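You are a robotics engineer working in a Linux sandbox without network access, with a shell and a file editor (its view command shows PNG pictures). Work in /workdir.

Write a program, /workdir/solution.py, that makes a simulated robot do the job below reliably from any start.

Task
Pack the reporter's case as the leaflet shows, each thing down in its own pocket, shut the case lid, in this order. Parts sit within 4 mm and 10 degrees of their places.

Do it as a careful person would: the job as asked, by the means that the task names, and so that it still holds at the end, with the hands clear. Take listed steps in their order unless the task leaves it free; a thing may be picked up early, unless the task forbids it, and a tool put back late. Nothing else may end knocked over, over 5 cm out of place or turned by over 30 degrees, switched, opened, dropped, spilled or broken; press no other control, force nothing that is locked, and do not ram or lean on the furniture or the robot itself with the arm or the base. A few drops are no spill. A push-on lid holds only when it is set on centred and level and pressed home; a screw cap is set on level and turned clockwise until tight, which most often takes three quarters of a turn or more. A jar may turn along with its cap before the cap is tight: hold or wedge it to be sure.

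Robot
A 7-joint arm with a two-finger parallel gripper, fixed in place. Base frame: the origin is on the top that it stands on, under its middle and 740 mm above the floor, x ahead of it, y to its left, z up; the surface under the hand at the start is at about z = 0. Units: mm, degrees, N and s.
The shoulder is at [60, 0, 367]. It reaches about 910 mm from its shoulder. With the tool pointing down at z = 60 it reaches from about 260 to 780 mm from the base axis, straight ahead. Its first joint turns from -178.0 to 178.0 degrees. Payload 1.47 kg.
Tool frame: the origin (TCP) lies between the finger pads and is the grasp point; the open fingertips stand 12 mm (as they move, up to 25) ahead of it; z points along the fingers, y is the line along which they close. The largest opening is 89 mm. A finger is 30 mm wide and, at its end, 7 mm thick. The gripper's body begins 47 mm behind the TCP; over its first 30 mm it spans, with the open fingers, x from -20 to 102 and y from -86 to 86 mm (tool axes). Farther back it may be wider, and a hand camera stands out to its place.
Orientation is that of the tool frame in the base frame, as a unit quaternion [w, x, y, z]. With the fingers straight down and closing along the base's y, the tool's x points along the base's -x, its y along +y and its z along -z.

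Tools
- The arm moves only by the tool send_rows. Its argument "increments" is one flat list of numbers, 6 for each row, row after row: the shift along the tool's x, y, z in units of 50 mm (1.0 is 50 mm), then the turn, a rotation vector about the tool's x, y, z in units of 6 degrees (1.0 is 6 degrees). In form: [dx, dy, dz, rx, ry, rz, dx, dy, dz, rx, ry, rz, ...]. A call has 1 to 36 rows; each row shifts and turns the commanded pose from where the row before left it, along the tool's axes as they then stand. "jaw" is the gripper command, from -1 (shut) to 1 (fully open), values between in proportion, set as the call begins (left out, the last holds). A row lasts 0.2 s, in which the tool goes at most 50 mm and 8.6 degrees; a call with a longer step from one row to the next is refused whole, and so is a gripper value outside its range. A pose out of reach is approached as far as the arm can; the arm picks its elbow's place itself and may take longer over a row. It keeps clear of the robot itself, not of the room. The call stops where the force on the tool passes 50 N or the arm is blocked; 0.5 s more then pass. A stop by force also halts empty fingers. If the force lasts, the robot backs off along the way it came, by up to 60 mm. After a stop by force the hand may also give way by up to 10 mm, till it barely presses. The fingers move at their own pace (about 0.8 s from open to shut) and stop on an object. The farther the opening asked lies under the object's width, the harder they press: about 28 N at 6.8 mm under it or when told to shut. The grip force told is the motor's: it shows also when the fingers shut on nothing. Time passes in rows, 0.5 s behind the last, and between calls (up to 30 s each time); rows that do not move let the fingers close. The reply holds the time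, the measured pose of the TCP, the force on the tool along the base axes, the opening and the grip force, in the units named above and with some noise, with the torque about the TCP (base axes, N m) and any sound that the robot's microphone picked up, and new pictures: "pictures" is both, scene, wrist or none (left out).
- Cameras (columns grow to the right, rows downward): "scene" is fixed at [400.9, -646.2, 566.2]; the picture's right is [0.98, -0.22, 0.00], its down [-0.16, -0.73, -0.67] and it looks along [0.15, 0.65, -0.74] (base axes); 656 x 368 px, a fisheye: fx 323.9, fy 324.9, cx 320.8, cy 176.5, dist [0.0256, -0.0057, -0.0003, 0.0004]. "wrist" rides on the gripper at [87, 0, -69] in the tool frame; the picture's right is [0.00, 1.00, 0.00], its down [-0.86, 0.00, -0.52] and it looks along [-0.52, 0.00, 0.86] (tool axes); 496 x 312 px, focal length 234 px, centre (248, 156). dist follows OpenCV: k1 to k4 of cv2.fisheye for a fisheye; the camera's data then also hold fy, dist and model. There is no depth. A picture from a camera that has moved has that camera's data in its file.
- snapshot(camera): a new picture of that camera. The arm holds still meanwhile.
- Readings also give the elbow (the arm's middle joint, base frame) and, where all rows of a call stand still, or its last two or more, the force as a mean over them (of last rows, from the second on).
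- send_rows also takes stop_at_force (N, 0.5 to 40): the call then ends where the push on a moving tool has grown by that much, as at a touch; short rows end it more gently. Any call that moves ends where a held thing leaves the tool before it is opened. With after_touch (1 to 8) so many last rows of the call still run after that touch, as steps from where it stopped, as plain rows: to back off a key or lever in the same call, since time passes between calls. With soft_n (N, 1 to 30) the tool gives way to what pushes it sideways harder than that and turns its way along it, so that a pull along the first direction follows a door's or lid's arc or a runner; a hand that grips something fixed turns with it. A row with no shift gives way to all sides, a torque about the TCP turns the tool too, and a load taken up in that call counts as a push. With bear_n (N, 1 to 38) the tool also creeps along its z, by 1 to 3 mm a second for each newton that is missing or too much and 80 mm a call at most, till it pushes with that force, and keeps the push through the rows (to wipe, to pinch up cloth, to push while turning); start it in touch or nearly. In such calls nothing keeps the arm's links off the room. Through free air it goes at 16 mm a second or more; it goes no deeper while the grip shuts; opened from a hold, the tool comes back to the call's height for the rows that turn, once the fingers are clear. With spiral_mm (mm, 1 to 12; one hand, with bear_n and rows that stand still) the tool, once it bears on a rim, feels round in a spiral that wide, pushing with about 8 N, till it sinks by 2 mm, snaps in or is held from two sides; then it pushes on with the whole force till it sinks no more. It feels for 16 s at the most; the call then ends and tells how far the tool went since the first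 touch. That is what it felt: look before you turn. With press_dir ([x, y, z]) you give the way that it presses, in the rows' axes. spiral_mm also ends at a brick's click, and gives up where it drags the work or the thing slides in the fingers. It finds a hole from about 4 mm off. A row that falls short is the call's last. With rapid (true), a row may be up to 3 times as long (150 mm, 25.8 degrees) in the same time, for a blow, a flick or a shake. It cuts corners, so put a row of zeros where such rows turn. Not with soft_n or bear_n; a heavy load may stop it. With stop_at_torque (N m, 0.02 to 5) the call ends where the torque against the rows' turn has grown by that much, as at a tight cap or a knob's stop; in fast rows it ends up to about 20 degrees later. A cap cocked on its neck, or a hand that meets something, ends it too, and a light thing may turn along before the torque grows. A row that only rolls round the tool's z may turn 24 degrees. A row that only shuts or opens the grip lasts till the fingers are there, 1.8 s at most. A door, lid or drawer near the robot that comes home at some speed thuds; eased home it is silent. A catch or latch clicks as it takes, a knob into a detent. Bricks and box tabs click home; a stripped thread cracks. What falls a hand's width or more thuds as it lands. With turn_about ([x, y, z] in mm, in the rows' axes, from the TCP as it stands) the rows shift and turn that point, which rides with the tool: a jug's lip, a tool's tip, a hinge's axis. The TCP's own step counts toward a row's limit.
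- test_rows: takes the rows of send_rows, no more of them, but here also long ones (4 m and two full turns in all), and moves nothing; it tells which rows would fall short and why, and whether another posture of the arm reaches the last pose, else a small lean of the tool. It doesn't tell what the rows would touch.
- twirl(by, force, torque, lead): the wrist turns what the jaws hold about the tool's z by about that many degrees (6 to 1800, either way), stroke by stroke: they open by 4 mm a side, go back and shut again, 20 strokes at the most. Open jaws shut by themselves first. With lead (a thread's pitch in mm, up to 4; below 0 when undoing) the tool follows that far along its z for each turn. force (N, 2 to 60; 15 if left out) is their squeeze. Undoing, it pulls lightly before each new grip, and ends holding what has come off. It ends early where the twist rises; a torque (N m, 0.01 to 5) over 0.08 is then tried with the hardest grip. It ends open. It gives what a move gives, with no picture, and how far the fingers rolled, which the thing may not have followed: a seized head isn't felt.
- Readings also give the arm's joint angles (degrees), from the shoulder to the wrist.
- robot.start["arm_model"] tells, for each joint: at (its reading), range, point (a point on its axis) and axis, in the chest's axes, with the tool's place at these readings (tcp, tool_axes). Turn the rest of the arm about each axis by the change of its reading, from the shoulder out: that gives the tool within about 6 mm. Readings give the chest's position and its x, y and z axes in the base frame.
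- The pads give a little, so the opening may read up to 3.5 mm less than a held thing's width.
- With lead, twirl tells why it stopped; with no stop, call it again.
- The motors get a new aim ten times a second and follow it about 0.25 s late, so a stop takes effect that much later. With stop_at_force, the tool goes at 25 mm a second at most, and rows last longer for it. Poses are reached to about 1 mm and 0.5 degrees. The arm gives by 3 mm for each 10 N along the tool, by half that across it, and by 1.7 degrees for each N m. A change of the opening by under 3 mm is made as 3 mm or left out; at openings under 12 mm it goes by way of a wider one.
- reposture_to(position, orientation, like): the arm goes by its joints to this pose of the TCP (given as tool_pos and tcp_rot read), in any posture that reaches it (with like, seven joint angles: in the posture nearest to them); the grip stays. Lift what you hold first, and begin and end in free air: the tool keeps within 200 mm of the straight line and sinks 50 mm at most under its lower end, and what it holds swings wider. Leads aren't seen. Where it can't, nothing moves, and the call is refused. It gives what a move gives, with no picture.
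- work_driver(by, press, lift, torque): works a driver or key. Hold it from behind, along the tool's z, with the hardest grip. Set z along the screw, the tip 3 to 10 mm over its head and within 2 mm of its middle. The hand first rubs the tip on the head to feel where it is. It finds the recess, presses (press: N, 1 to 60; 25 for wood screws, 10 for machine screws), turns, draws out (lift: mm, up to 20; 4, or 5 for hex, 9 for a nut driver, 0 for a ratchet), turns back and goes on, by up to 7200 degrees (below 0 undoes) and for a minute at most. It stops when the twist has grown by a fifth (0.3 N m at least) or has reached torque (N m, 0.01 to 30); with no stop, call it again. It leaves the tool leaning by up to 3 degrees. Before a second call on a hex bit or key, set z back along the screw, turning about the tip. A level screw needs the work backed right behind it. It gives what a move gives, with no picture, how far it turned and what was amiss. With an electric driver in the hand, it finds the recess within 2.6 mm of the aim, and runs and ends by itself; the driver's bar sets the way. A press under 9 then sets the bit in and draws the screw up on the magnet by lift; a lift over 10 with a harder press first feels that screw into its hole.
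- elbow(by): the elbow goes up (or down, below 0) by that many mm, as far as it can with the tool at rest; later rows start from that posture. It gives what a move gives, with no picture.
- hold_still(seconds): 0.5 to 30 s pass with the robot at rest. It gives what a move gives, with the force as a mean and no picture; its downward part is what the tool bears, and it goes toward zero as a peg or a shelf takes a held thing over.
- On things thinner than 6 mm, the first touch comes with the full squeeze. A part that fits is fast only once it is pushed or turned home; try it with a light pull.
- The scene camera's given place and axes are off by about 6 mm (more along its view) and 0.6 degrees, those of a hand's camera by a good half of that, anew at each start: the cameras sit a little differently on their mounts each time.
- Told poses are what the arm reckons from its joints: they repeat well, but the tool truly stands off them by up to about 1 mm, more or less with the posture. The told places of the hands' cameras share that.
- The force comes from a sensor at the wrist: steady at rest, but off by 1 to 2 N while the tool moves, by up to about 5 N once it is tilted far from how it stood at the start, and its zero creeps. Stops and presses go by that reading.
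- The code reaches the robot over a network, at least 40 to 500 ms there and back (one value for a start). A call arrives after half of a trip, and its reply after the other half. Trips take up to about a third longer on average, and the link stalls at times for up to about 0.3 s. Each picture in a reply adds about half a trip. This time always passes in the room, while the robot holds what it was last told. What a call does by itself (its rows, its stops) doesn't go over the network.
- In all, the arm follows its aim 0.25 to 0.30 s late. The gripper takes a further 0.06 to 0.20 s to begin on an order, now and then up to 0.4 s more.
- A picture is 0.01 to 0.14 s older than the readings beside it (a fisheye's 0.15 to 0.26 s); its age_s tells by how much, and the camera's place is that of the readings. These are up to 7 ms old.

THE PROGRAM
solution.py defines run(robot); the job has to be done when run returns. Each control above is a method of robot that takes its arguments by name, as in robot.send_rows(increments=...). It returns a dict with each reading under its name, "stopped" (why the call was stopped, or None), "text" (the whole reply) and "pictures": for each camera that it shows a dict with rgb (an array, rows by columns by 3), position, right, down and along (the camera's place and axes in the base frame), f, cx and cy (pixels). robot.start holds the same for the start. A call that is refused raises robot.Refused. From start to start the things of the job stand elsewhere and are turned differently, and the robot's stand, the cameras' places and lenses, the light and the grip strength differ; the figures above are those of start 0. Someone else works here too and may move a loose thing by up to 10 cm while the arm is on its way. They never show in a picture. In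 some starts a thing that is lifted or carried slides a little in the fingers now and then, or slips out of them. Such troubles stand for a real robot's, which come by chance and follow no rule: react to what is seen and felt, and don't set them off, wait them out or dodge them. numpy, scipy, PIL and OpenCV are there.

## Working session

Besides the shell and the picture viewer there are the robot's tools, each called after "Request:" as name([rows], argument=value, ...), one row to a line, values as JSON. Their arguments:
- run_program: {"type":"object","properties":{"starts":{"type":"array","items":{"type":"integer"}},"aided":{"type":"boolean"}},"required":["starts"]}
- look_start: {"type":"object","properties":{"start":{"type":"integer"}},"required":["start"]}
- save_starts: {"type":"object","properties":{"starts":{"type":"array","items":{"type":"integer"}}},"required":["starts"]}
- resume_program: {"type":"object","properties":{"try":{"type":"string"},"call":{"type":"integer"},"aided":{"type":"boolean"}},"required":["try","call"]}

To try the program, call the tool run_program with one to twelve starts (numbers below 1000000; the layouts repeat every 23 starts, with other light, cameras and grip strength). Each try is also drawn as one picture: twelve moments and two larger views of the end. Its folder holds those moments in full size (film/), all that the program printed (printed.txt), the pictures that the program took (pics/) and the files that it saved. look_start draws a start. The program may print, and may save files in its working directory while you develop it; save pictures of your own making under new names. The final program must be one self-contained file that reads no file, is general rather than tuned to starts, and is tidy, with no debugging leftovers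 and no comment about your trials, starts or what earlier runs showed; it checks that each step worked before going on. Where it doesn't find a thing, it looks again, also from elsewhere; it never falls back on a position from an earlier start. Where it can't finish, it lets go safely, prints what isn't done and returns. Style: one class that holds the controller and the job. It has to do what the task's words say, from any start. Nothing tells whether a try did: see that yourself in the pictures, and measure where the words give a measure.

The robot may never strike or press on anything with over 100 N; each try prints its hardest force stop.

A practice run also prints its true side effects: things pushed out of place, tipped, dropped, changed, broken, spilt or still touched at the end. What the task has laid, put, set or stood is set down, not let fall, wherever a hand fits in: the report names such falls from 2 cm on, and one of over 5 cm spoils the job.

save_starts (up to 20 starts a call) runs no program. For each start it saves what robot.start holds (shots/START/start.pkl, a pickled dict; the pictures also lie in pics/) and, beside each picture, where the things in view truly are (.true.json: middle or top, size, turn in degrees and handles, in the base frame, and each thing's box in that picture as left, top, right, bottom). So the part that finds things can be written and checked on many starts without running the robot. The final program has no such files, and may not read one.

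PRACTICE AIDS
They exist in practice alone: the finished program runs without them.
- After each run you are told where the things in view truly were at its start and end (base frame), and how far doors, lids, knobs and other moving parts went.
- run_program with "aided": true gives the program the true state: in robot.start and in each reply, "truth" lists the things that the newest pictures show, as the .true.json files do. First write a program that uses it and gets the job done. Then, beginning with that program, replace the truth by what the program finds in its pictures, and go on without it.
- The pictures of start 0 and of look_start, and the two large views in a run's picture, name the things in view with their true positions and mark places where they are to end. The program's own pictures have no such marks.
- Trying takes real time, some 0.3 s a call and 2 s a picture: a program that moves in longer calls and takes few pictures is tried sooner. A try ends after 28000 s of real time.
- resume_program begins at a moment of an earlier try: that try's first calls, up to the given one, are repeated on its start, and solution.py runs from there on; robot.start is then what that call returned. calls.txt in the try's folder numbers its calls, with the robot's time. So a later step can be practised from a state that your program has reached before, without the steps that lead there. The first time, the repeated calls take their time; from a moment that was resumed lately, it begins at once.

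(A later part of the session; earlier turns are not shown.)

Request:
run_program(starts=[0,12,2,5,7,10,14,17,19,20,21,22], aided=true)

```text
start 0: the program ran to its end; ended at 59 s after 32 calls; force stops 0; side effects: none; picture: runs/012_start0/film.png
truly, at the start (base frame, mm): field recorder middle [500.0, -604.0, 25.0], turned -82.0 degrees; interview microphone middle [329.0, -520.0, 26.0], turned 90.0 degrees; teal battery pack middle [392.0, -456.0, 25.0], turned -68.0 degrees; green spare cell middle [216.0, -454.0, 25.0], turned -16.0 degrees; green spare cell middle [216.0, -598.0, 25.0], turned -127.0 degrees; green spare cell middle [294.0, -565.0, 35.0], turned 32.0 degrees; green spare cell middle [390.0, -573.0, 35.0], turned 99.0 degrees; barrel adaptor middle [384.0, -29.0, 36.0], turned -97.0 degrees; barrel adaptor middle [434.0, 85.0, 36.0], turned 35.0 degrees; barrel adaptor middle [265.0, 95.0, 40.0], turned 90.0 degrees; red card wallet middle [502.0, 205.0, 16.0], turned 175.0 degrees; blue card wallet middle [310.0, 199.0, 16.0], turned -4.0 degrees; white card wallet middle [454.0, 147.0, 31.0], turned -179.0 degrees; gaffer tape roll middle [521.0, 110.0, 23.0], turned -52.0 degrees; purple earphone pod middle [400.0, 160.0, 23.0], turned -86.0 degrees; yellow wind muff middle [532.0, 25.0, 33.0], turned -62.0 degrees
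truly, at the end (base frame, mm): field recorder middle [500.0, -604.0, 25.0], turned -82.0 degrees; interview microphone middle [329.0, -520.0, 26.0], turned 90.0 degrees; teal battery pack middle [392.0, -456.0, 25.0], turned -68.0 degrees; green spare cell middle [216.0, -454.0, 25.0], turned -16.0 degrees; green spare cell middle [216.0, -598.0, 25.0], turned -127.0 degrees; green spare cell middle [294.0, -565.0, 35.0], turned 32.0 degrees; green spare cell middle [390.0, -573.0, 35.0], turned 99.0 degrees; barrel adaptor middle [384.0, -29.0, 36.0], turned -97.0 degrees; barrel adaptor middle [434.0, 85.0, 36.0], turned 35.0 degrees; barrel adaptor middle [265.0, 95.0, 40.0], turned 90.0 degrees; red card wallet middle [502.0, 205.0, 16.0], turned 175.0 degrees; blue card wallet middle [310.0, 199.0, 16.0], turned -4.0 degrees; white card wallet middle [454.0, 147.0, 31.0], turned -179.0 degrees; gaffer tape roll middle [521.0, 110.0, 23.0], turned -52.0 degrees; purple earphone pod middle [400.0, 160.0, 23.0], turned -86.0 degrees; yellow wind muff middle [532.0, 25.0, 33.0], turned -62.0 degrees

start 12: the program ran to its end; ended at 60 s after 32 calls; force stops 0; side effects: none; picture: runs/012_start12/film.png
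truly, at the start (base frame, mm): field recorder middle [710.0, 519.0, 25.0], turned 72.0 degrees; interview microphone middle [620.0, 329.0, 26.0], turned -180.0 degrees; teal battery pack middle [704.0, 418.0, 25.0], turned 20.0 degrees; green spare cell middle [538.0, 227.0, 35.0], turned 46.0 degrees; green spare cell middle [553.0, 409.0, 35.0], turned -25.0 degrees; green spare cell middle [601.0, 229.0, 35.0], turned 92.0 degrees; green spare cell middle [514.0, 365.0, 35.0], turned -134.0 degrees; barrel adaptor middle [0.0, 406.0, 36.0], turned -107.0 degrees; barrel adaptor middle [-48.0, 316.0, 36.0], turned 130.0 degrees; barrel adaptor middle [52.0, 294.0, 36.0], turned 22.0 degrees; red card wallet middle [6.0, 303.0, 31.0], turned -99.0 degrees; blue card wallet middle [-33.0, 473.0, 31.0], turned 156.0 degrees; white card wallet middle [11.0, 502.0, 31.0], turned -81.0 degrees; gaffer tape roll middle [109.0, 435.0, 23.0], turned 43.0 degrees; purple earphone pod middle [140.0, 500.0, 23.0], turned 89.0 degrees; yellow wind muff middle [74.0, 528.0, 33.0], turned -9.0 degrees
truly, at the end (base frame, mm): field recorder middle [710.0, 519.0, 25.0], turned 72.0 degrees; interview microphone middle [620.0, 329.0, 26.0], turned -180.0 degrees; teal battery pack middle [704.0, 418.0, 25.0], turned 20.0 degrees; green spare cell middle [538.0, 227.0, 35.0], turned 46.0 degrees; green spare cell middle [553.0, 409.0, 35.0], turned -25.0 degrees; green spare cell middle [601.0, 229.0, 35.0], turned 92.0 degrees; green spare cell middle [514.0, 365.0, 35.0], turned -134.0 degrees; barrel adaptor middle [0.0, 406.0, 36.0], turned -107.0 degrees; barrel adaptor middle [-48.0, 316.0, 36.0], turned 130.0 degrees; barrel adaptor middle [52.0, 294.0, 36.0], turned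 22.0 degrees; red card wallet middle [6.0, 303.0, 31.0], turned -99.0 degrees; blue card wallet middle [-33.0, 473.0, 31.0], turned 156.0 degrees; white card wallet middle [11.0, 502.0, 31.0], turned -81.0 degrees; gaffer tape roll middle [109.0, 435.0, 23.0], turned 43.0 degrees; purple earphone pod middle [140.0, 500.0, 23.0], turned 89.0 degrees; yellow wind muff middle [74.0, 528.0, 33.0], turned -9.0 degrees

start 2: the program ran to its end; ended at 56 s after 33 calls; force stops 0; side effects: none; picture: runs/012_start2/film.png
truly, at the start (base frame, mm): field recorder middle [712.0, 495.0, 25.0], turned 174.0 degrees; interview microphone middle [620.0, 329.0, 26.0], turned 180.0 degrees; teal battery pack middle [551.0, 429.0, 25.0], turned -37.0 degrees; green spare cell middle [519.0, 185.0, 7.0], turned -1.0 degrees; green spare cell middle [555.0, 364.0, 35.0], turned 116.0 degrees; green spare cell middle [670.0, 214.0, 25.0], turned -101.0 degrees; green spare cell middle [609.0, 289.0, 35.0], turned -135.0 degrees; barrel adaptor middle [-41.0, 441.0, 36.0], turned -116.0 degrees; barrel adaptor middle [21.0, 302.0, 36.0], turned 42.0 degrees; barrel adaptor middle [91.0, 302.0, 36.0], turned 127.0 degrees; red card wallet middle [147.0, 348.0, 31.0], turned -89.0 degrees; blue card wallet middle [-63.0, 515.0, 31.0], turned -92.0 degrees; white card wallet middle [158.0, 266.0, 31.0], turned -105.0 degrees; gaffer tape roll middle [109.0, 405.0, 23.0], turned 48.0 degrees; purple earphone pod middle [-52.0, 351.0, 23.0], turned -8.0 degrees; yellow wind muff middle [27.0, 434.0, 33.0], turned 99.0 degrees
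truly, at the end (base frame, mm): field recorder middle [712.0, 495.0, 25.0], turned 174.0 degrees; interview microphone middle [620.0, 329.0, 26.0], turned 180.0 degrees; teal battery pack middle [551.0, 429.0, 25.0], turned -37.0 degrees; green spare cell middle [519.0, 185.0, 7.0], turned -1.0 degrees; green spare cell middle [555.0, 364.0, 35.0], turned 116.0 degrees; green spare cell middle [670.0, 214.0, 25.0], turned -101.0 degrees; green spare cell middle [609.0, 289.0, 35.0], turned -135.0 degrees; barrel adaptor middle [-41.0, 441.0, 36.0], turned -116.0 degrees; barrel adaptor middle [21.0, 302.0, 36.0], turned 42.0 degrees; barrel adaptor middle [91.0, 302.0, 36.0], turned 127.0 degrees; red card wallet middle [147.0, 348.0, 31.0], turned -89.0 degrees; blue card wallet middle [-63.0, 515.0, 31.0], turned -92.0 degrees; white card wallet middle [158.0, 266.0, 31.0], turned -105.0 degrees; gaffer tape roll middle [109.0, 405.0, 23.0], turned 48.0 degrees; purple earphone pod middle [-52.0, 351.0, 23.0], turned -8.0 degrees; yellow wind muff middle [27.0, 434.0, 33.0], turned 99.0 degrees

start 5: the program ran to its end; ended at 60 s after 32 calls; force stops 0; side effects: none; picture: runs/012_start5/film.png
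truly, at the start (base frame, mm): field recorder middle [644.0, 506.0, 25.0], turned 54.0 degrees; interview microphone middle [620.0, 329.0, 26.0], turned -180.0 degrees; teal battery pack middle [542.0, 442.0, 25.0], turned -76.0 degrees; green spare cell middle [630.0, 367.0, 35.0], turned 158.0 degrees; green spare cell middle [607.0, 293.0, 35.0], turned 45.0 degrees; green spare cell middle [703.0, 383.0, 35.0], turned 166.0 degrees; barrel adaptor middle [129.0, 424.0, 36.0], turned -38.0 degrees; barrel adaptor middle [154.0, 523.0, 36.0], turned -14.0 degrees; barrel adaptor middle [87.0, 299.0, 36.0], turned 74.0 degrees; red card wallet middle [-43.0, 382.0, 31.0], turned -103.0 degrees; blue card wallet middle [71.0, 383.0, 31.0], turned 90.0 degrees; white card wallet middle [94.0, 462.0, 31.0], turned -80.0 degrees; gaffer tape roll middle [-54.0, 302.0, 23.0], turned -160.0 degrees; purple earphone pod middle [15.0, 420.0, 23.0], turned -180.0 degrees; yellow wind muff middle [80.0, 538.0, 33.0], turned -115.0 degrees; news cube middle [-80.0, 521.0, 23.0], turned 62.0 degrees
truly, at the end (base frame, mm): field recorder middle [644.0, 506.0, 25.0], turned 54.0 degrees; interview microphone middle [620.0, 329.0, 26.0], turned -180.0 degrees; teal battery pack middle [542.0, 442.0, 25.0], turned -76.0 degrees; green spare cell middle [630.0, 367.0, 35.0], turned 158.0 degrees; green spare cell middle [607.0, 293.0, 35.0], turned 45.0 degrees; green spare cell middle [703.0, 383.0, 35.0], turned 166.0 degrees; barrel adaptor middle [129.0, 424.0, 36.0], turned -38.0 degrees; barrel adaptor middle [154.0, 523.0, 36.0], turned -14.0 degrees; barrel adaptor middle [87.0, 299.0, 36.0], turned 74.0 degrees; red card wallet middle [-43.0, 382.0, 31.0], turned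 -103.0 degrees; blue card wallet middle [71.0, 383.0, 31.0], turned 90.0 degrees; white card wallet middle [94.0, 462.0, 31.0], turned -80.0 degrees; gaffer tape roll middle [-54.0, 302.0, 23.0], turned -160.0 degrees; purple earphone pod middle [15.0, 420.0, 23.0], turned -180.0 degrees; yellow wind muff middle [80.0, 538.0, 33.0], turned -115.0 degrees; news cube middle [-80.0, 521.0, 23.0], turned 62.0 degrees

start 7: the program ran to its end; ended at 62 s after 33 calls; force stops 0; side effects: none; picture: runs/012_start7/film.png
truly, at the start (base frame, mm): field recorder middle [419.0, -627.0, 25.0], turned 4.0 degrees; interview microphone middle [329.0, -520.0, 26.0], turned 90.0 degrees; teal battery pack middle [461.0, -525.0, 25.0], turned -39.0 degrees; green spare cell middle [366.0, -555.0, 35.0], turned -160.0 degrees; green spare cell middle [364.0, -487.0, 35.0], turned 22.0 degrees; green spare cell middle [241.0, -475.0, 35.0], turned -37.0 degrees; green spare cell middle [271.0, -405.0, 35.0], turned 46.0 degrees; barrel adaptor middle [280.0, -50.0, 36.0], turned 5.0 degrees; barrel adaptor middle [384.0, 197.0, 10.0], turned -2.0 degrees; barrel adaptor middle [269.0, 160.0, 36.0], turned 149.0 degrees; red card wallet middle [304.0, 109.0, 31.0], turned -4.0 degrees; blue card wallet middle [485.0, 153.0, 31.0], turned -97.0 degrees; white card wallet middle [406.0, 48.0, 31.0], turned -94.0 degrees; gaffer tape roll middle [400.0, -6.0, 23.0], turned -145.0 degrees; purple earphone pod middle [426.0, 141.0, 23.0], turned -150.0 degrees; yellow wind muff middle [486.0, 25.0, 33.0], turned -45.0 degrees
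truly, at the end (base frame, mm): field recorder middle [419.0, -627.0, 25.0], turned 4.0 degrees; interview microphone middle [329.0, -520.0, 26.0], turned 90.0 degrees; teal battery pack middle [461.0, -525.0, 25.0], turned -39.0 degrees; green spare cell middle [366.0, -555.0, 35.0], turned -160.0 degrees; green spare cell middle [364.0, -487.0, 35.0], turned 22.0 degrees; green spare cell middle [241.0, -475.0, 35.0], turned -37.0 degrees; green spare cell middle [271.0, -405.0, 35.0], turned 46.0 degrees; barrel adaptor middle [280.0, -50.0, 36.0], turned 5.0 degrees; barrel adaptor middle [384.0, 197.0, 10.0], turned -2.0 degrees; barrel adaptor middle [269.0, 160.0, 36.0], turned 149.0 degrees; red card wallet middle [304.0, 109.0, 31.0], turned -4.0 degrees; blue card wallet middle [485.0, 153.0, 31.0], turned -97.0 degrees; white card wallet middle [406.0, 48.0, 31.0], turned -94.0 degrees; gaffer tape roll middle [400.0, -6.0, 23.0], turned -145.0 degrees; purple earphone pod middle [426.0, 141.0, 23.0], turned -150.0 degrees; yellow wind muff middle [486.0, 25.0, 33.0], turned -45.0 degrees

start 10: the program ran to its end; ended at 64 s after 32 calls; force stops 0; side effects: none; picture: runs/012_start10/film.png
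truly, at the start (base frame, mm): field recorder middle [821.0, -20.0, 25.0], turned 91.0 degrees; interview microphone middle [706.0, -170.0, 26.0], turned 135.0 degrees; teal battery pack middle [764.0, -120.0, 25.0], turned 135.0 degrees; green spare cell middle [690.0, -198.0, 35.0], turned -46.0 degrees; green spare cell middle [707.0, -114.0, 35.0], turned 116.0 degrees; green spare cell middle [772.0, -182.0, 35.0], turned 142.0 degrees; barrel adaptor middle [346.0, 417.0, 36.0], turned -53.0 degrees; barrel adaptor middle [407.0, 364.0, 36.0], turned 25.0 degrees; barrel adaptor middle [388.0, 295.0, 36.0], turned -5.0 degrees; red card wallet middle [315.0, 237.0, 35.0], turned 135.0 degrees; blue card wallet middle [340.0, 144.0, 31.0], turned 152.0 degrees; white card wallet middle [253.0, 325.0, 31.0], turned 119.0 degrees; gaffer tape roll middle [406.0, 208.0, 23.0], turned 49.0 degrees; purple earphone pod middle [525.0, 335.0, 19.0], turned 15.0 degrees; yellow wind muff middle [327.0, 334.0, 33.0], turned -140.0 degrees; news cube middle [416.0, 436.0, 25.0], turned -3.0 degrees
truly, at the end (base frame, mm): field recorder middle [821.0, -20.0, 25.0], turned 91.0 degrees; interview microphone middle [706.0, -170.0, 26.0], turned 135.0 degrees; teal battery pack middle [764.0, -120.0, 25.0], turned 135.0 degrees; green spare cell middle [690.0, -198.0, 35.0], turned -46.0 degrees; green spare cell middle [707.0, -114.0, 35.0], turned 116.0 degrees; green spare cell middle [772.0, -182.0, 35.0], turned 142.0 degrees; barrel adaptor middle [346.0, 417.0, 36.0], turned -53.0 degrees; barrel adaptor middle [407.0, 364.0, 36.0], turned 25.0 degrees; barrel adaptor middle [388.0, 295.0, 36.0], turned -5.0 degrees; red card wallet middle [315.0, 237.0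, 35.0], turned 135.0 degrees; blue card wallet middle [340.0, 144.0, 31.0], turned 152.0 degrees; white card wallet middle [253.0, 325.0, 31.0], turned 119.0 degrees; gaffer tape roll middle [406.0, 208.0, 23.0], turned 49.0 degrees; purple earphone pod middle [525.0, 335.0, 19.0], turned 15.0 degrees; yellow wind muff middle [327.0, 334.0, 33.0], turned -140.0 degrees; news cube middle [416.0, 436.0, 25.0], turned -3.0 degrees

start 14: the program ran to its end; ended at 64 s after 32 calls; force stops 0; side effects: none; picture: runs/012_start14/film.png
truly, at the start (base frame, mm): field recorder middle [804.0, -101.0, 24.0], turned -156.0 degrees; interview microphone middle [636.0, -100.0, 26.0], turned 135.0 degrees; teal battery pack middle [672.0, -10.0, 25.0], turned 135.0 degrees; green spare cell middle [508.0, -114.0, 35.0], turned 99.0 degrees; green spare cell middle [596.0, -204.0, 35.0], turned -175.0 degrees; green spare cell middle [617.0, -12.0, 35.0], turned 118.0 degrees; green spare cell middle [731.0, -66.0, 35.0], turned 112.0 degrees; barrel adaptor middle [206.0, 284.0, 36.0], turned -170.0 degrees; barrel adaptor middle [257.0, 450.0, 36.0], turned 160.0 degrees; barrel adaptor middle [155.0, 290.0, 40.0], turned 135.0 degrees; red card wallet middle [324.0, 511.0, 31.0], turned -139.0 degrees; blue card wallet middle [296.0, 473.0, 31.0], turned -172.0 degrees; white card wallet middle [423.0, 353.0, 31.0], turned 166.0 degrees; gaffer tape roll middle [166.0, 368.0, 23.0], turned 57.0 degrees; purple earphone pod middle [299.0, 374.0, 23.0], turned -84.0 degrees; yellow wind muff middle [330.0, 287.0, 33.0], turned 87.0 degrees
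truly, at the end (base frame, mm): field recorder middle [804.0, -101.0, 24.0], turned -156.0 degrees; barrel adaptor middle [206.0, 284.0, 36.0], turned -170.0 degrees; barrel adaptor middle [257.0, 450.0, 36.0], turned 160.0 degrees; barrel adaptor middle [155.0, 290.0, 40.0], turned 135.0 degrees; red card wallet middle [324.0, 511.0, 31.0], turned -139.0 degrees; blue card wallet middle [296.0, 473.0, 31.0], turned -172.0 degrees; white card wallet middle [423.0, 353.0, 31.0], turned 166.0 degrees; gaffer tape roll middle [166.0, 368.0, 23.0], turned 57.0 degrees; purple earphone pod middle [299.0, 374.0, 23.0], turned -84.0 degrees; yellow wind muff middle [330.0, 287.0, 33.0], turned 87.0 degrees; news cube middle [347.0, 443.0, 27.0], turned -148.0 degrees; case lid middle [372.0, 40.0, 142.0], turned to 105.0 degrees (shut 0.0, open 105.0); orange reporter case middle [490.0, 158.0, 30.0], turned 135.0 degrees; grey parts board middle [474.0, 142.0, 14.0], turned 135.0 degrees
truly, parts that move: case lid turns from 0 (shut) to 105 (open) degrees: 105 at the start, 105 to 105 on the way, 105 at the end

start 17: the program ran to its end; ended at 68 s after 32 calls; force stops 0; side effects: none; picture: runs/012_start17/film.png
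truly, at the start (base frame, mm): field recorder middle [442.0, -641.0, 24.0], turned 149.0 degrees; interview microphone middle [329.0, -520.0, 26.0], turned 90.0 degrees; teal battery pack middle [405.0, -525.0, 25.0], turned 90.0 degrees; green spare cell middle [391.0, -450.0, 35.0], turned 116.0 degrees; green spare cell middle [292.0, -536.0, 35.0], turned -161.0 degrees; green spare cell middle [280.0, -420.0, 35.0], turned 44.0 degrees; green spare cell middle [230.0, -410.0, 35.0], turned -8.0 degrees; barrel adaptor middle [362.0, 134.0, 36.0], turned -130.0 degrees; barrel adaptor middle [480.0, -54.0, 36.0], turned 113.0 degrees; barrel adaptor middle [301.0, 98.0, 36.0], turned -28.0 degrees; red card wallet middle [305.0, 56.0, 31.0], turned 2.0 degrees; blue card wallet middle [291.0, -46.0, 31.0], turned 100.0 degrees; white card wallet middle [391.0, 32.0, 31.0], turned -10.0 degrees; gaffer tape roll middle [512.0, 175.0, 19.0], turned -47.0 degrees; purple earphone pod middle [466.0, 40.0, 23.0], turned -150.0 degrees; yellow wind muff middle [535.0, -7.0, 33.0], turned 122.0 degrees
truly, at the end (base frame, mm): field recorder middle [442.0, -641.0, 24.0], turned 149.0 degrees; interview microphone middle [329.0, -520.0, 26.0], turned 90.0 degrees; teal battery pack middle [405.0, -525.0, 25.0], turned 90.0 degrees; green spare cell middle [391.0, -450.0, 35.0], turned 116.0 degrees; green spare cell middle [292.0, -536.0, 35.0], turned -161.0 degrees; green spare cell middle [280.0, -420.0, 35.0], turned 44.0 degrees; green spare cell middle [230.0, -410.0, 35.0], turned -8.0 degrees; barrel adaptor middle [362.0, 134.0, 36.0], turned -130.0 degrees; barrel adaptor middle [480.0, -54.0, 36.0], turned 113.0 degrees; barrel adaptor middle [301.0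, 98.0, 36.0], turned -28.0 degrees; red card wallet middle [305.0, 56.0, 31.0], turned 2.0 degrees; blue card wallet middle [291.0, -46.0, 31.0], turned 100.0 degrees; white card wallet middle [391.0, 32.0, 31.0], turned -10.0 degrees; gaffer tape roll middle [512.0, 175.0, 19.0], turned -47.0 degrees; purple earphone pod middle [466.0, 40.0, 23.0], turned -150.0 degrees; yellow wind muff middle [535.0, -7.0, 33.0], turned 122.0 degrees

start 19: the program ran to its end; ended at 52 s after 32 calls; force stops 0; side effects: none; picture: runs/012_start19/film.png
truly, at the start (base frame, mm): field recorder middle [807.0, -70.0, 25.0], turned -89.0 degrees; interview microphone middle [638.0, -168.0, 26.0], turned 135.0 degrees; teal battery pack middle [695.0, -137.0, 25.0], turned 143.0 degrees; green spare cell middle [586.0, -258.0, 35.0], turned -89.0 degrees; green spare cell middle [547.0, -225.0, 35.0], turned -69.0 degrees; green spare cell middle [607.0, -87.0, 35.0], turned 166.0 degrees; green spare cell middle [627.0, -41.0, 35.0], turned 179.0 degrees; barrel adaptor middle [209.0, 218.0, 36.0], turned 153.0 degrees; barrel adaptor middle [409.0, 274.0, 36.0], turned 46.0 degrees; barrel adaptor middle [194.0, 400.0, 9.0], turned -134.0 degrees; red card wallet middle [303.0, 450.0, 31.0], turned -92.0 degrees; blue card wallet middle [270.0, 301.0, 31.0], turned -35.0 degrees; white card wallet middle [379.0, 386.0, 31.0], turned -102.0 degrees; gaffer tape roll middle [343.0, 251.0, 23.0], turned 135.0 degrees; purple earphone pod middle [312.0, 344.0, 23.0], turned -84.0 degrees; yellow wind muff middle [382.0, 318.0, 33.0], turned 135.0 degrees
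truly, at the end (base frame, mm): field recorder middle [807.0, -70.0, 25.0], turned -89.0 degrees; interview microphone middle [638.0, -168.0, 26.0], turned 135.0 degrees; teal battery pack middle [695.0, -137.0, 25.0], turned 143.0 degrees; green spare cell middle [586.0, -258.0, 35.0], turned -89.0 degrees; green spare cell middle [547.0, -225.0, 35.0], turned -69.0 degrees; green spare cell middle [607.0, -87.0, 35.0], turned 166.0 degrees; green spare cell middle [627.0, -41.0, 35.0], turned 179.0 degrees; barrel adaptor middle [209.0, 218.0, 36.0], turned 153.0 degrees; barrel adaptor middle [409.0, 274.0, 36.0], turned 46.0 degrees; barrel adaptor middle [194.0, 400.0, 9.0], turned -134.0 degrees; red card wallet middle [303.0, 450.0, 31.0], turned -92.0 degrees; blue card wallet middle [270.0, 301.0, 31.0], turned -35.0 degrees; white card wallet middle [379.0, 386.0, 31.0], turned -102.0 degrees; gaffer tape roll middle [343.0, 251.0, 23.0], turned 135.0 degrees; purple earphone pod middle [312.0, 344.0, 23.0], turned -84.0 degrees; yellow wind muff middle [382.0, 318.0, 33.0], turned 135.0 degrees

start 20: the program ran to its end; ended at 63 s after 32 calls; force stops 0; side effects: none; picture: runs/012_start20/film.png
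truly, at the start (base frame, mm): field recorder middle [787.0, 65.0, 24.0], turned 138.0 degrees; interview microphone middle [636.0, -100.0, 26.0], turned 135.0 degrees; teal battery pack middle [742.0, -46.0, 25.0], turned 84.0 degrees; green spare cell middle [519.0, -144.0, 25.0], turned 75.0 degrees; green spare cell middle [689.0, -102.0, 35.0], turned 6.0 degrees; green spare cell middle [596.0, -10.0, 35.0], turned 59.0 degrees; green spare cell middle [635.0, -147.0, 35.0], turned 21.0 degrees; barrel adaptor middle [390.0, 361.0, 36.0], turned 31.0 degrees; barrel adaptor middle [281.0, 224.0, 36.0], turned 155.0 degrees; barrel adaptor middle [146.0, 333.0, 36.0], turned 112.0 degrees; red card wallet middle [173.0, 452.0, 6.0], turned 33.0 degrees; blue card wallet middle [317.0, 400.0, 31.0], turned -91.0 degrees; white card wallet middle [339.0, 265.0, 31.0], turned -42.0 degrees; gaffer tape roll middle [415.0, 418.0, 23.0], turned 63.0 degrees; purple earphone pod middle [248.0, 384.0, 23.0], turned -27.0 degrees; yellow wind muff middle [320.0, 475.0, 33.0], turned -44.0 degrees
truly, at the end (base frame, mm): field recorder middle [787.0, 65.0, 24.0], turned 138.0 degrees; teal battery pack middle [742.0, -46.0, 25.0], turned 84.0 degrees; green spare cell middle [689.0, -102.0, 35.0], turned 6.0 degrees; barrel adaptor middle [390.0, 361.0, 36.0], turned 31.0 degrees; barrel adaptor middle [281.0, 224.0, 36.0], turned 155.0 degrees; barrel adaptor middle [146.0, 333.0, 36.0], turned 112.0 degrees; red card wallet middle [173.0, 452.0, 6.0], turned 33.0 degrees; blue card wallet middle [317.0, 400.0, 31.0], turned -91.0 degrees; white card wallet middle [339.0, 265.0, 31.0], turned -42.0 degrees; gaffer tape roll middle [415.0, 418.0, 23.0], turned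 63.0 degrees; purple earphone pod middle [248.0, 384.0, 23.0], turned -27.0 degrees; yellow wind muff middle [320.0, 475.0, 33.0], turned -44.0 degrees; news cube middle [250.0, 503.0, 24.0], turned 8.0 degrees; case lid middle [372.0, 40.0, 142.0], turned to 105.0 degrees (shut 0.0, open 105.0); orange reporter case middle [490.0, 158.0, 30.0], turned 135.0 degrees; grey parts board middle [474.0, 142.0, 14.0], turned 135.0 degrees
truly, parts that move: case lid turns from 0 (shut) to 105 (open) degrees: 105 at the start, 105 to 105 on the way, 105 at the end

start 21: the program ran to its end; ended at 65 s after 33 calls; force stops 0; side effects: none; picture: runs/012_start21/film.png
truly, at the start (base frame, mm): field recorder middle [514.0, -612.0, 25.0], turned -73.0 degrees; interview microphone middle [329.0, -520.0, 26.0], turned 90.0 degrees; teal battery pack middle [405.0, -525.0, 25.0], turned 90.0 degrees; green spare cell middle [239.0, -435.0, 35.0], turned 17.0 degrees; green spare cell middle [366.0, -568.0, 35.0], turned 132.0 degrees; green spare cell middle [448.0, -428.0, 35.0], turned -46.0 degrees; green spare cell middle [415.0, -413.0, 35.0], turned -45.0 degrees; barrel adaptor middle [301.0, -1.0, 36.0], turned 135.0 degrees; barrel adaptor middle [536.0, 199.0, 10.0], turned 180.0 degrees; barrel adaptor middle [387.0, 33.0, 36.0], turned 114.0 degrees; red card wallet middle [307.0, 53.0, 31.0], turned -7.0 degrees; blue card wallet middle [489.0, -26.0, 31.0], turned -33.0 degrees; white card wallet middle [405.0, -46.0, 31.0], turned 89.0 degrees; gaffer tape roll middle [378.0, 147.0, 23.0], turned 179.0 degrees; purple earphone pod middle [451.0, 116.0, 23.0], turned -65.0 degrees; yellow wind muff middle [318.0, 143.0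, 33.0], turned -163.0 degrees
truly, at the end (base frame, mm): field recorder middle [514.0, -612.0, 25.0], turned -73.0 degrees; interview microphone middle [329.0, -520.0, 26.0], turned 90.0 degrees; teal battery pack middle [405.0, -525.0, 25.0], turned 90.0 degrees; green spare cell middle [239.0, -435.0, 35.0], turned 17.0 degrees; green spare cell middle [366.0, -568.0, 35.0], turned 132.0 degrees; green spare cell middle [448.0, -428.0, 35.0], turned -46.0 degrees; green spare cell middle [415.0, -413.0, 35.0], turned -45.0 degrees; barrel adaptor middle [301.0, -1.0, 36.0], turned 135.0 degrees; barrel adaptor middle [536.0, 199.0, 10.0], turned 180.0 degrees; barrel adaptor middle [387.0, 33.0, 36.0], turned 114.0 degrees; red card wallet middle [307.0, 53.0, 31.0], turned -7.0 degrees; blue card wallet middle [489.0, -26.0, 31.0], turned -33.0 degrees; white card wallet middle [405.0, -46.0, 31.0], turned 89.0 degrees; gaffer tape roll middle [378.0, 147.0, 23.0], turned 179.0 degrees; purple earphone pod middle [451.0, 116.0, 23.0], turned -65.0 degrees; yellow wind muff middle [318.0, 143.0, 33.0], turned -163.0 degrees

start 22: the program ran to its end; ended at 56 s after 32 calls; force stops 0; side effects: none; picture: runs/012_start22/film.png
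truly, at the start (base frame, mm): field recorder middle [842.0, -50.0, 25.0], turned 37.0 degrees; interview microphone middle [636.0, -100.0, 26.0], turned 135.0 degrees; teal battery pack middle [721.0, -2.0, 25.0], turned 2.0 degrees; green spare cell middle [561.0, -160.0, 35.0], turned -83.0 degrees; green spare cell middle [590.0, 9.0, 35.0], turned -128.0 degrees; green spare cell middle [749.0, -105.0, 35.0], turned 82.0 degrees; green spare cell middle [592.0, -189.0, 35.0], turned -37.0 degrees; barrel adaptor middle [307.0, 238.0, 36.0], turned 10.0 degrees; barrel adaptor middle [442.0, 382.0, 36.0], turned -147.0 degrees; barrel adaptor middle [270.0, 385.0, 36.0], turned -178.0 degrees; red card wallet middle [171.0, 357.0, 31.0], turned 137.0 degrees; blue card wallet middle [267.0, 180.0, 31.0], turned 28.0 degrees; white card wallet middle [364.0, 349.0, 31.0], turned -146.0 degrees; gaffer tape roll middle [320.0, 325.0, 23.0], turned -26.0 degrees; purple earphone pod middle [298.0, 472.0, 23.0], turned 60.0 degrees; yellow wind muff middle [377.0, 427.0, 33.0], turned 159.0 degrees
truly, at the end (base frame, mm): interview microphone middle [636.0, -100.0, 26.0], turned 135.0 degrees; green spare cell middle [590.0, 9.0, 35.0], turned -128.0 degrees; green spare cell middle [749.0, -105.0, 35.0], turned 82.0 degrees; barrel adaptor middle [307.0, 238.0, 36.0], turned 10.0 degrees; barrel adaptor middle [442.0, 382.0, 36.0], turned -147.0 degrees; barrel adaptor middle [270.0, 385.0, 36.0], turned -178.0 degrees; red card wallet middle [171.0, 357.0, 31.0], turned 137.0 degrees; blue card wallet middle [267.0, 180.0, 31.0], turned 28.0 degrees; white card wallet middle [364.0, 349.0, 31.0], turned -146.0 degrees; gaffer tape roll middle [320.0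, 325.0, 23.0], turned -26.0 degrees; purple earphone pod middle [298.0, 472.0, 23.0], turned 60.0 degrees; yellow wind muff middle [377.0, 427.0, 33.0], turned 159.0 degrees; news cube middle [195.0, 450.0, 23.0], turned 53.0 degrees; case lid middle [372.0, 40.0, 142.0], turned to 105.0 degrees (shut 0.0, open 105.0); orange reporter case middle [490.0, 158.0, 30.0], turned 135.0 degrees; grey parts board middle [474.0, 142.0, 14.0], turned 135.0 degrees
truly, parts that move: case lid turns from 0 (shut) to 105 (open) degrees: 105 at the start, 105 to 105 on the way, 105 at the end
```

```bash
cd /workdir && ls . src dev runs | head -150 && wc -l src/*.py
```

```text
.:
__pycache__
build.sh
cam.py
dev
ed.py
fitcase.py
mont.py
off.py
ortho.py
packer.py
pics
runs
shots
solution.py
src
start0
sy.sh
t_avg.py
t_cal.py
t_case.py
t_crop.py
t_dbg.py
t_det.py
t_lay.py
t_plan.py
t_prof.py
t_rec.py
t_trk.py
t_x.py
t_y.py
t_z.py
tr.py
v

dev:
base0.py
collect.py
common.py
exp1.py
exp2.py
full.py

runs:
003_start3
004_start6
005_start6
006_start12
007_start0
007_start1
007_start10
007_start11
007_start16
007_start18
007_start2
007_start20
007_start3
007_start4
007_start5
007_start9
008_start3
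009_start0
010_start0
011_start0
011_start1
011_start12
011_start3
012_start0
012_start10
012_start12
012_start14
012_start17
012_start19
012_start2
012_start20
012_start21
012_start22
012_start5
012_start7

src:
00_head.py
10_geom.py
20_arm.py
30_move.py
40_see.py
50_case.py
60_parts.py
70_plan.py
80_job.py
99_tail.py
  158 src/00_head.py
  114 src/10_geom.py
  108 src/20_arm.py
  117 src/30_move.py
  133 src/40_see.py
  142 src/50_case.py
  363 src/60_parts.py
  153 src/70_plan.py
  342 src/80_job.py
    4 src/99_tail.py
 1634 total
```

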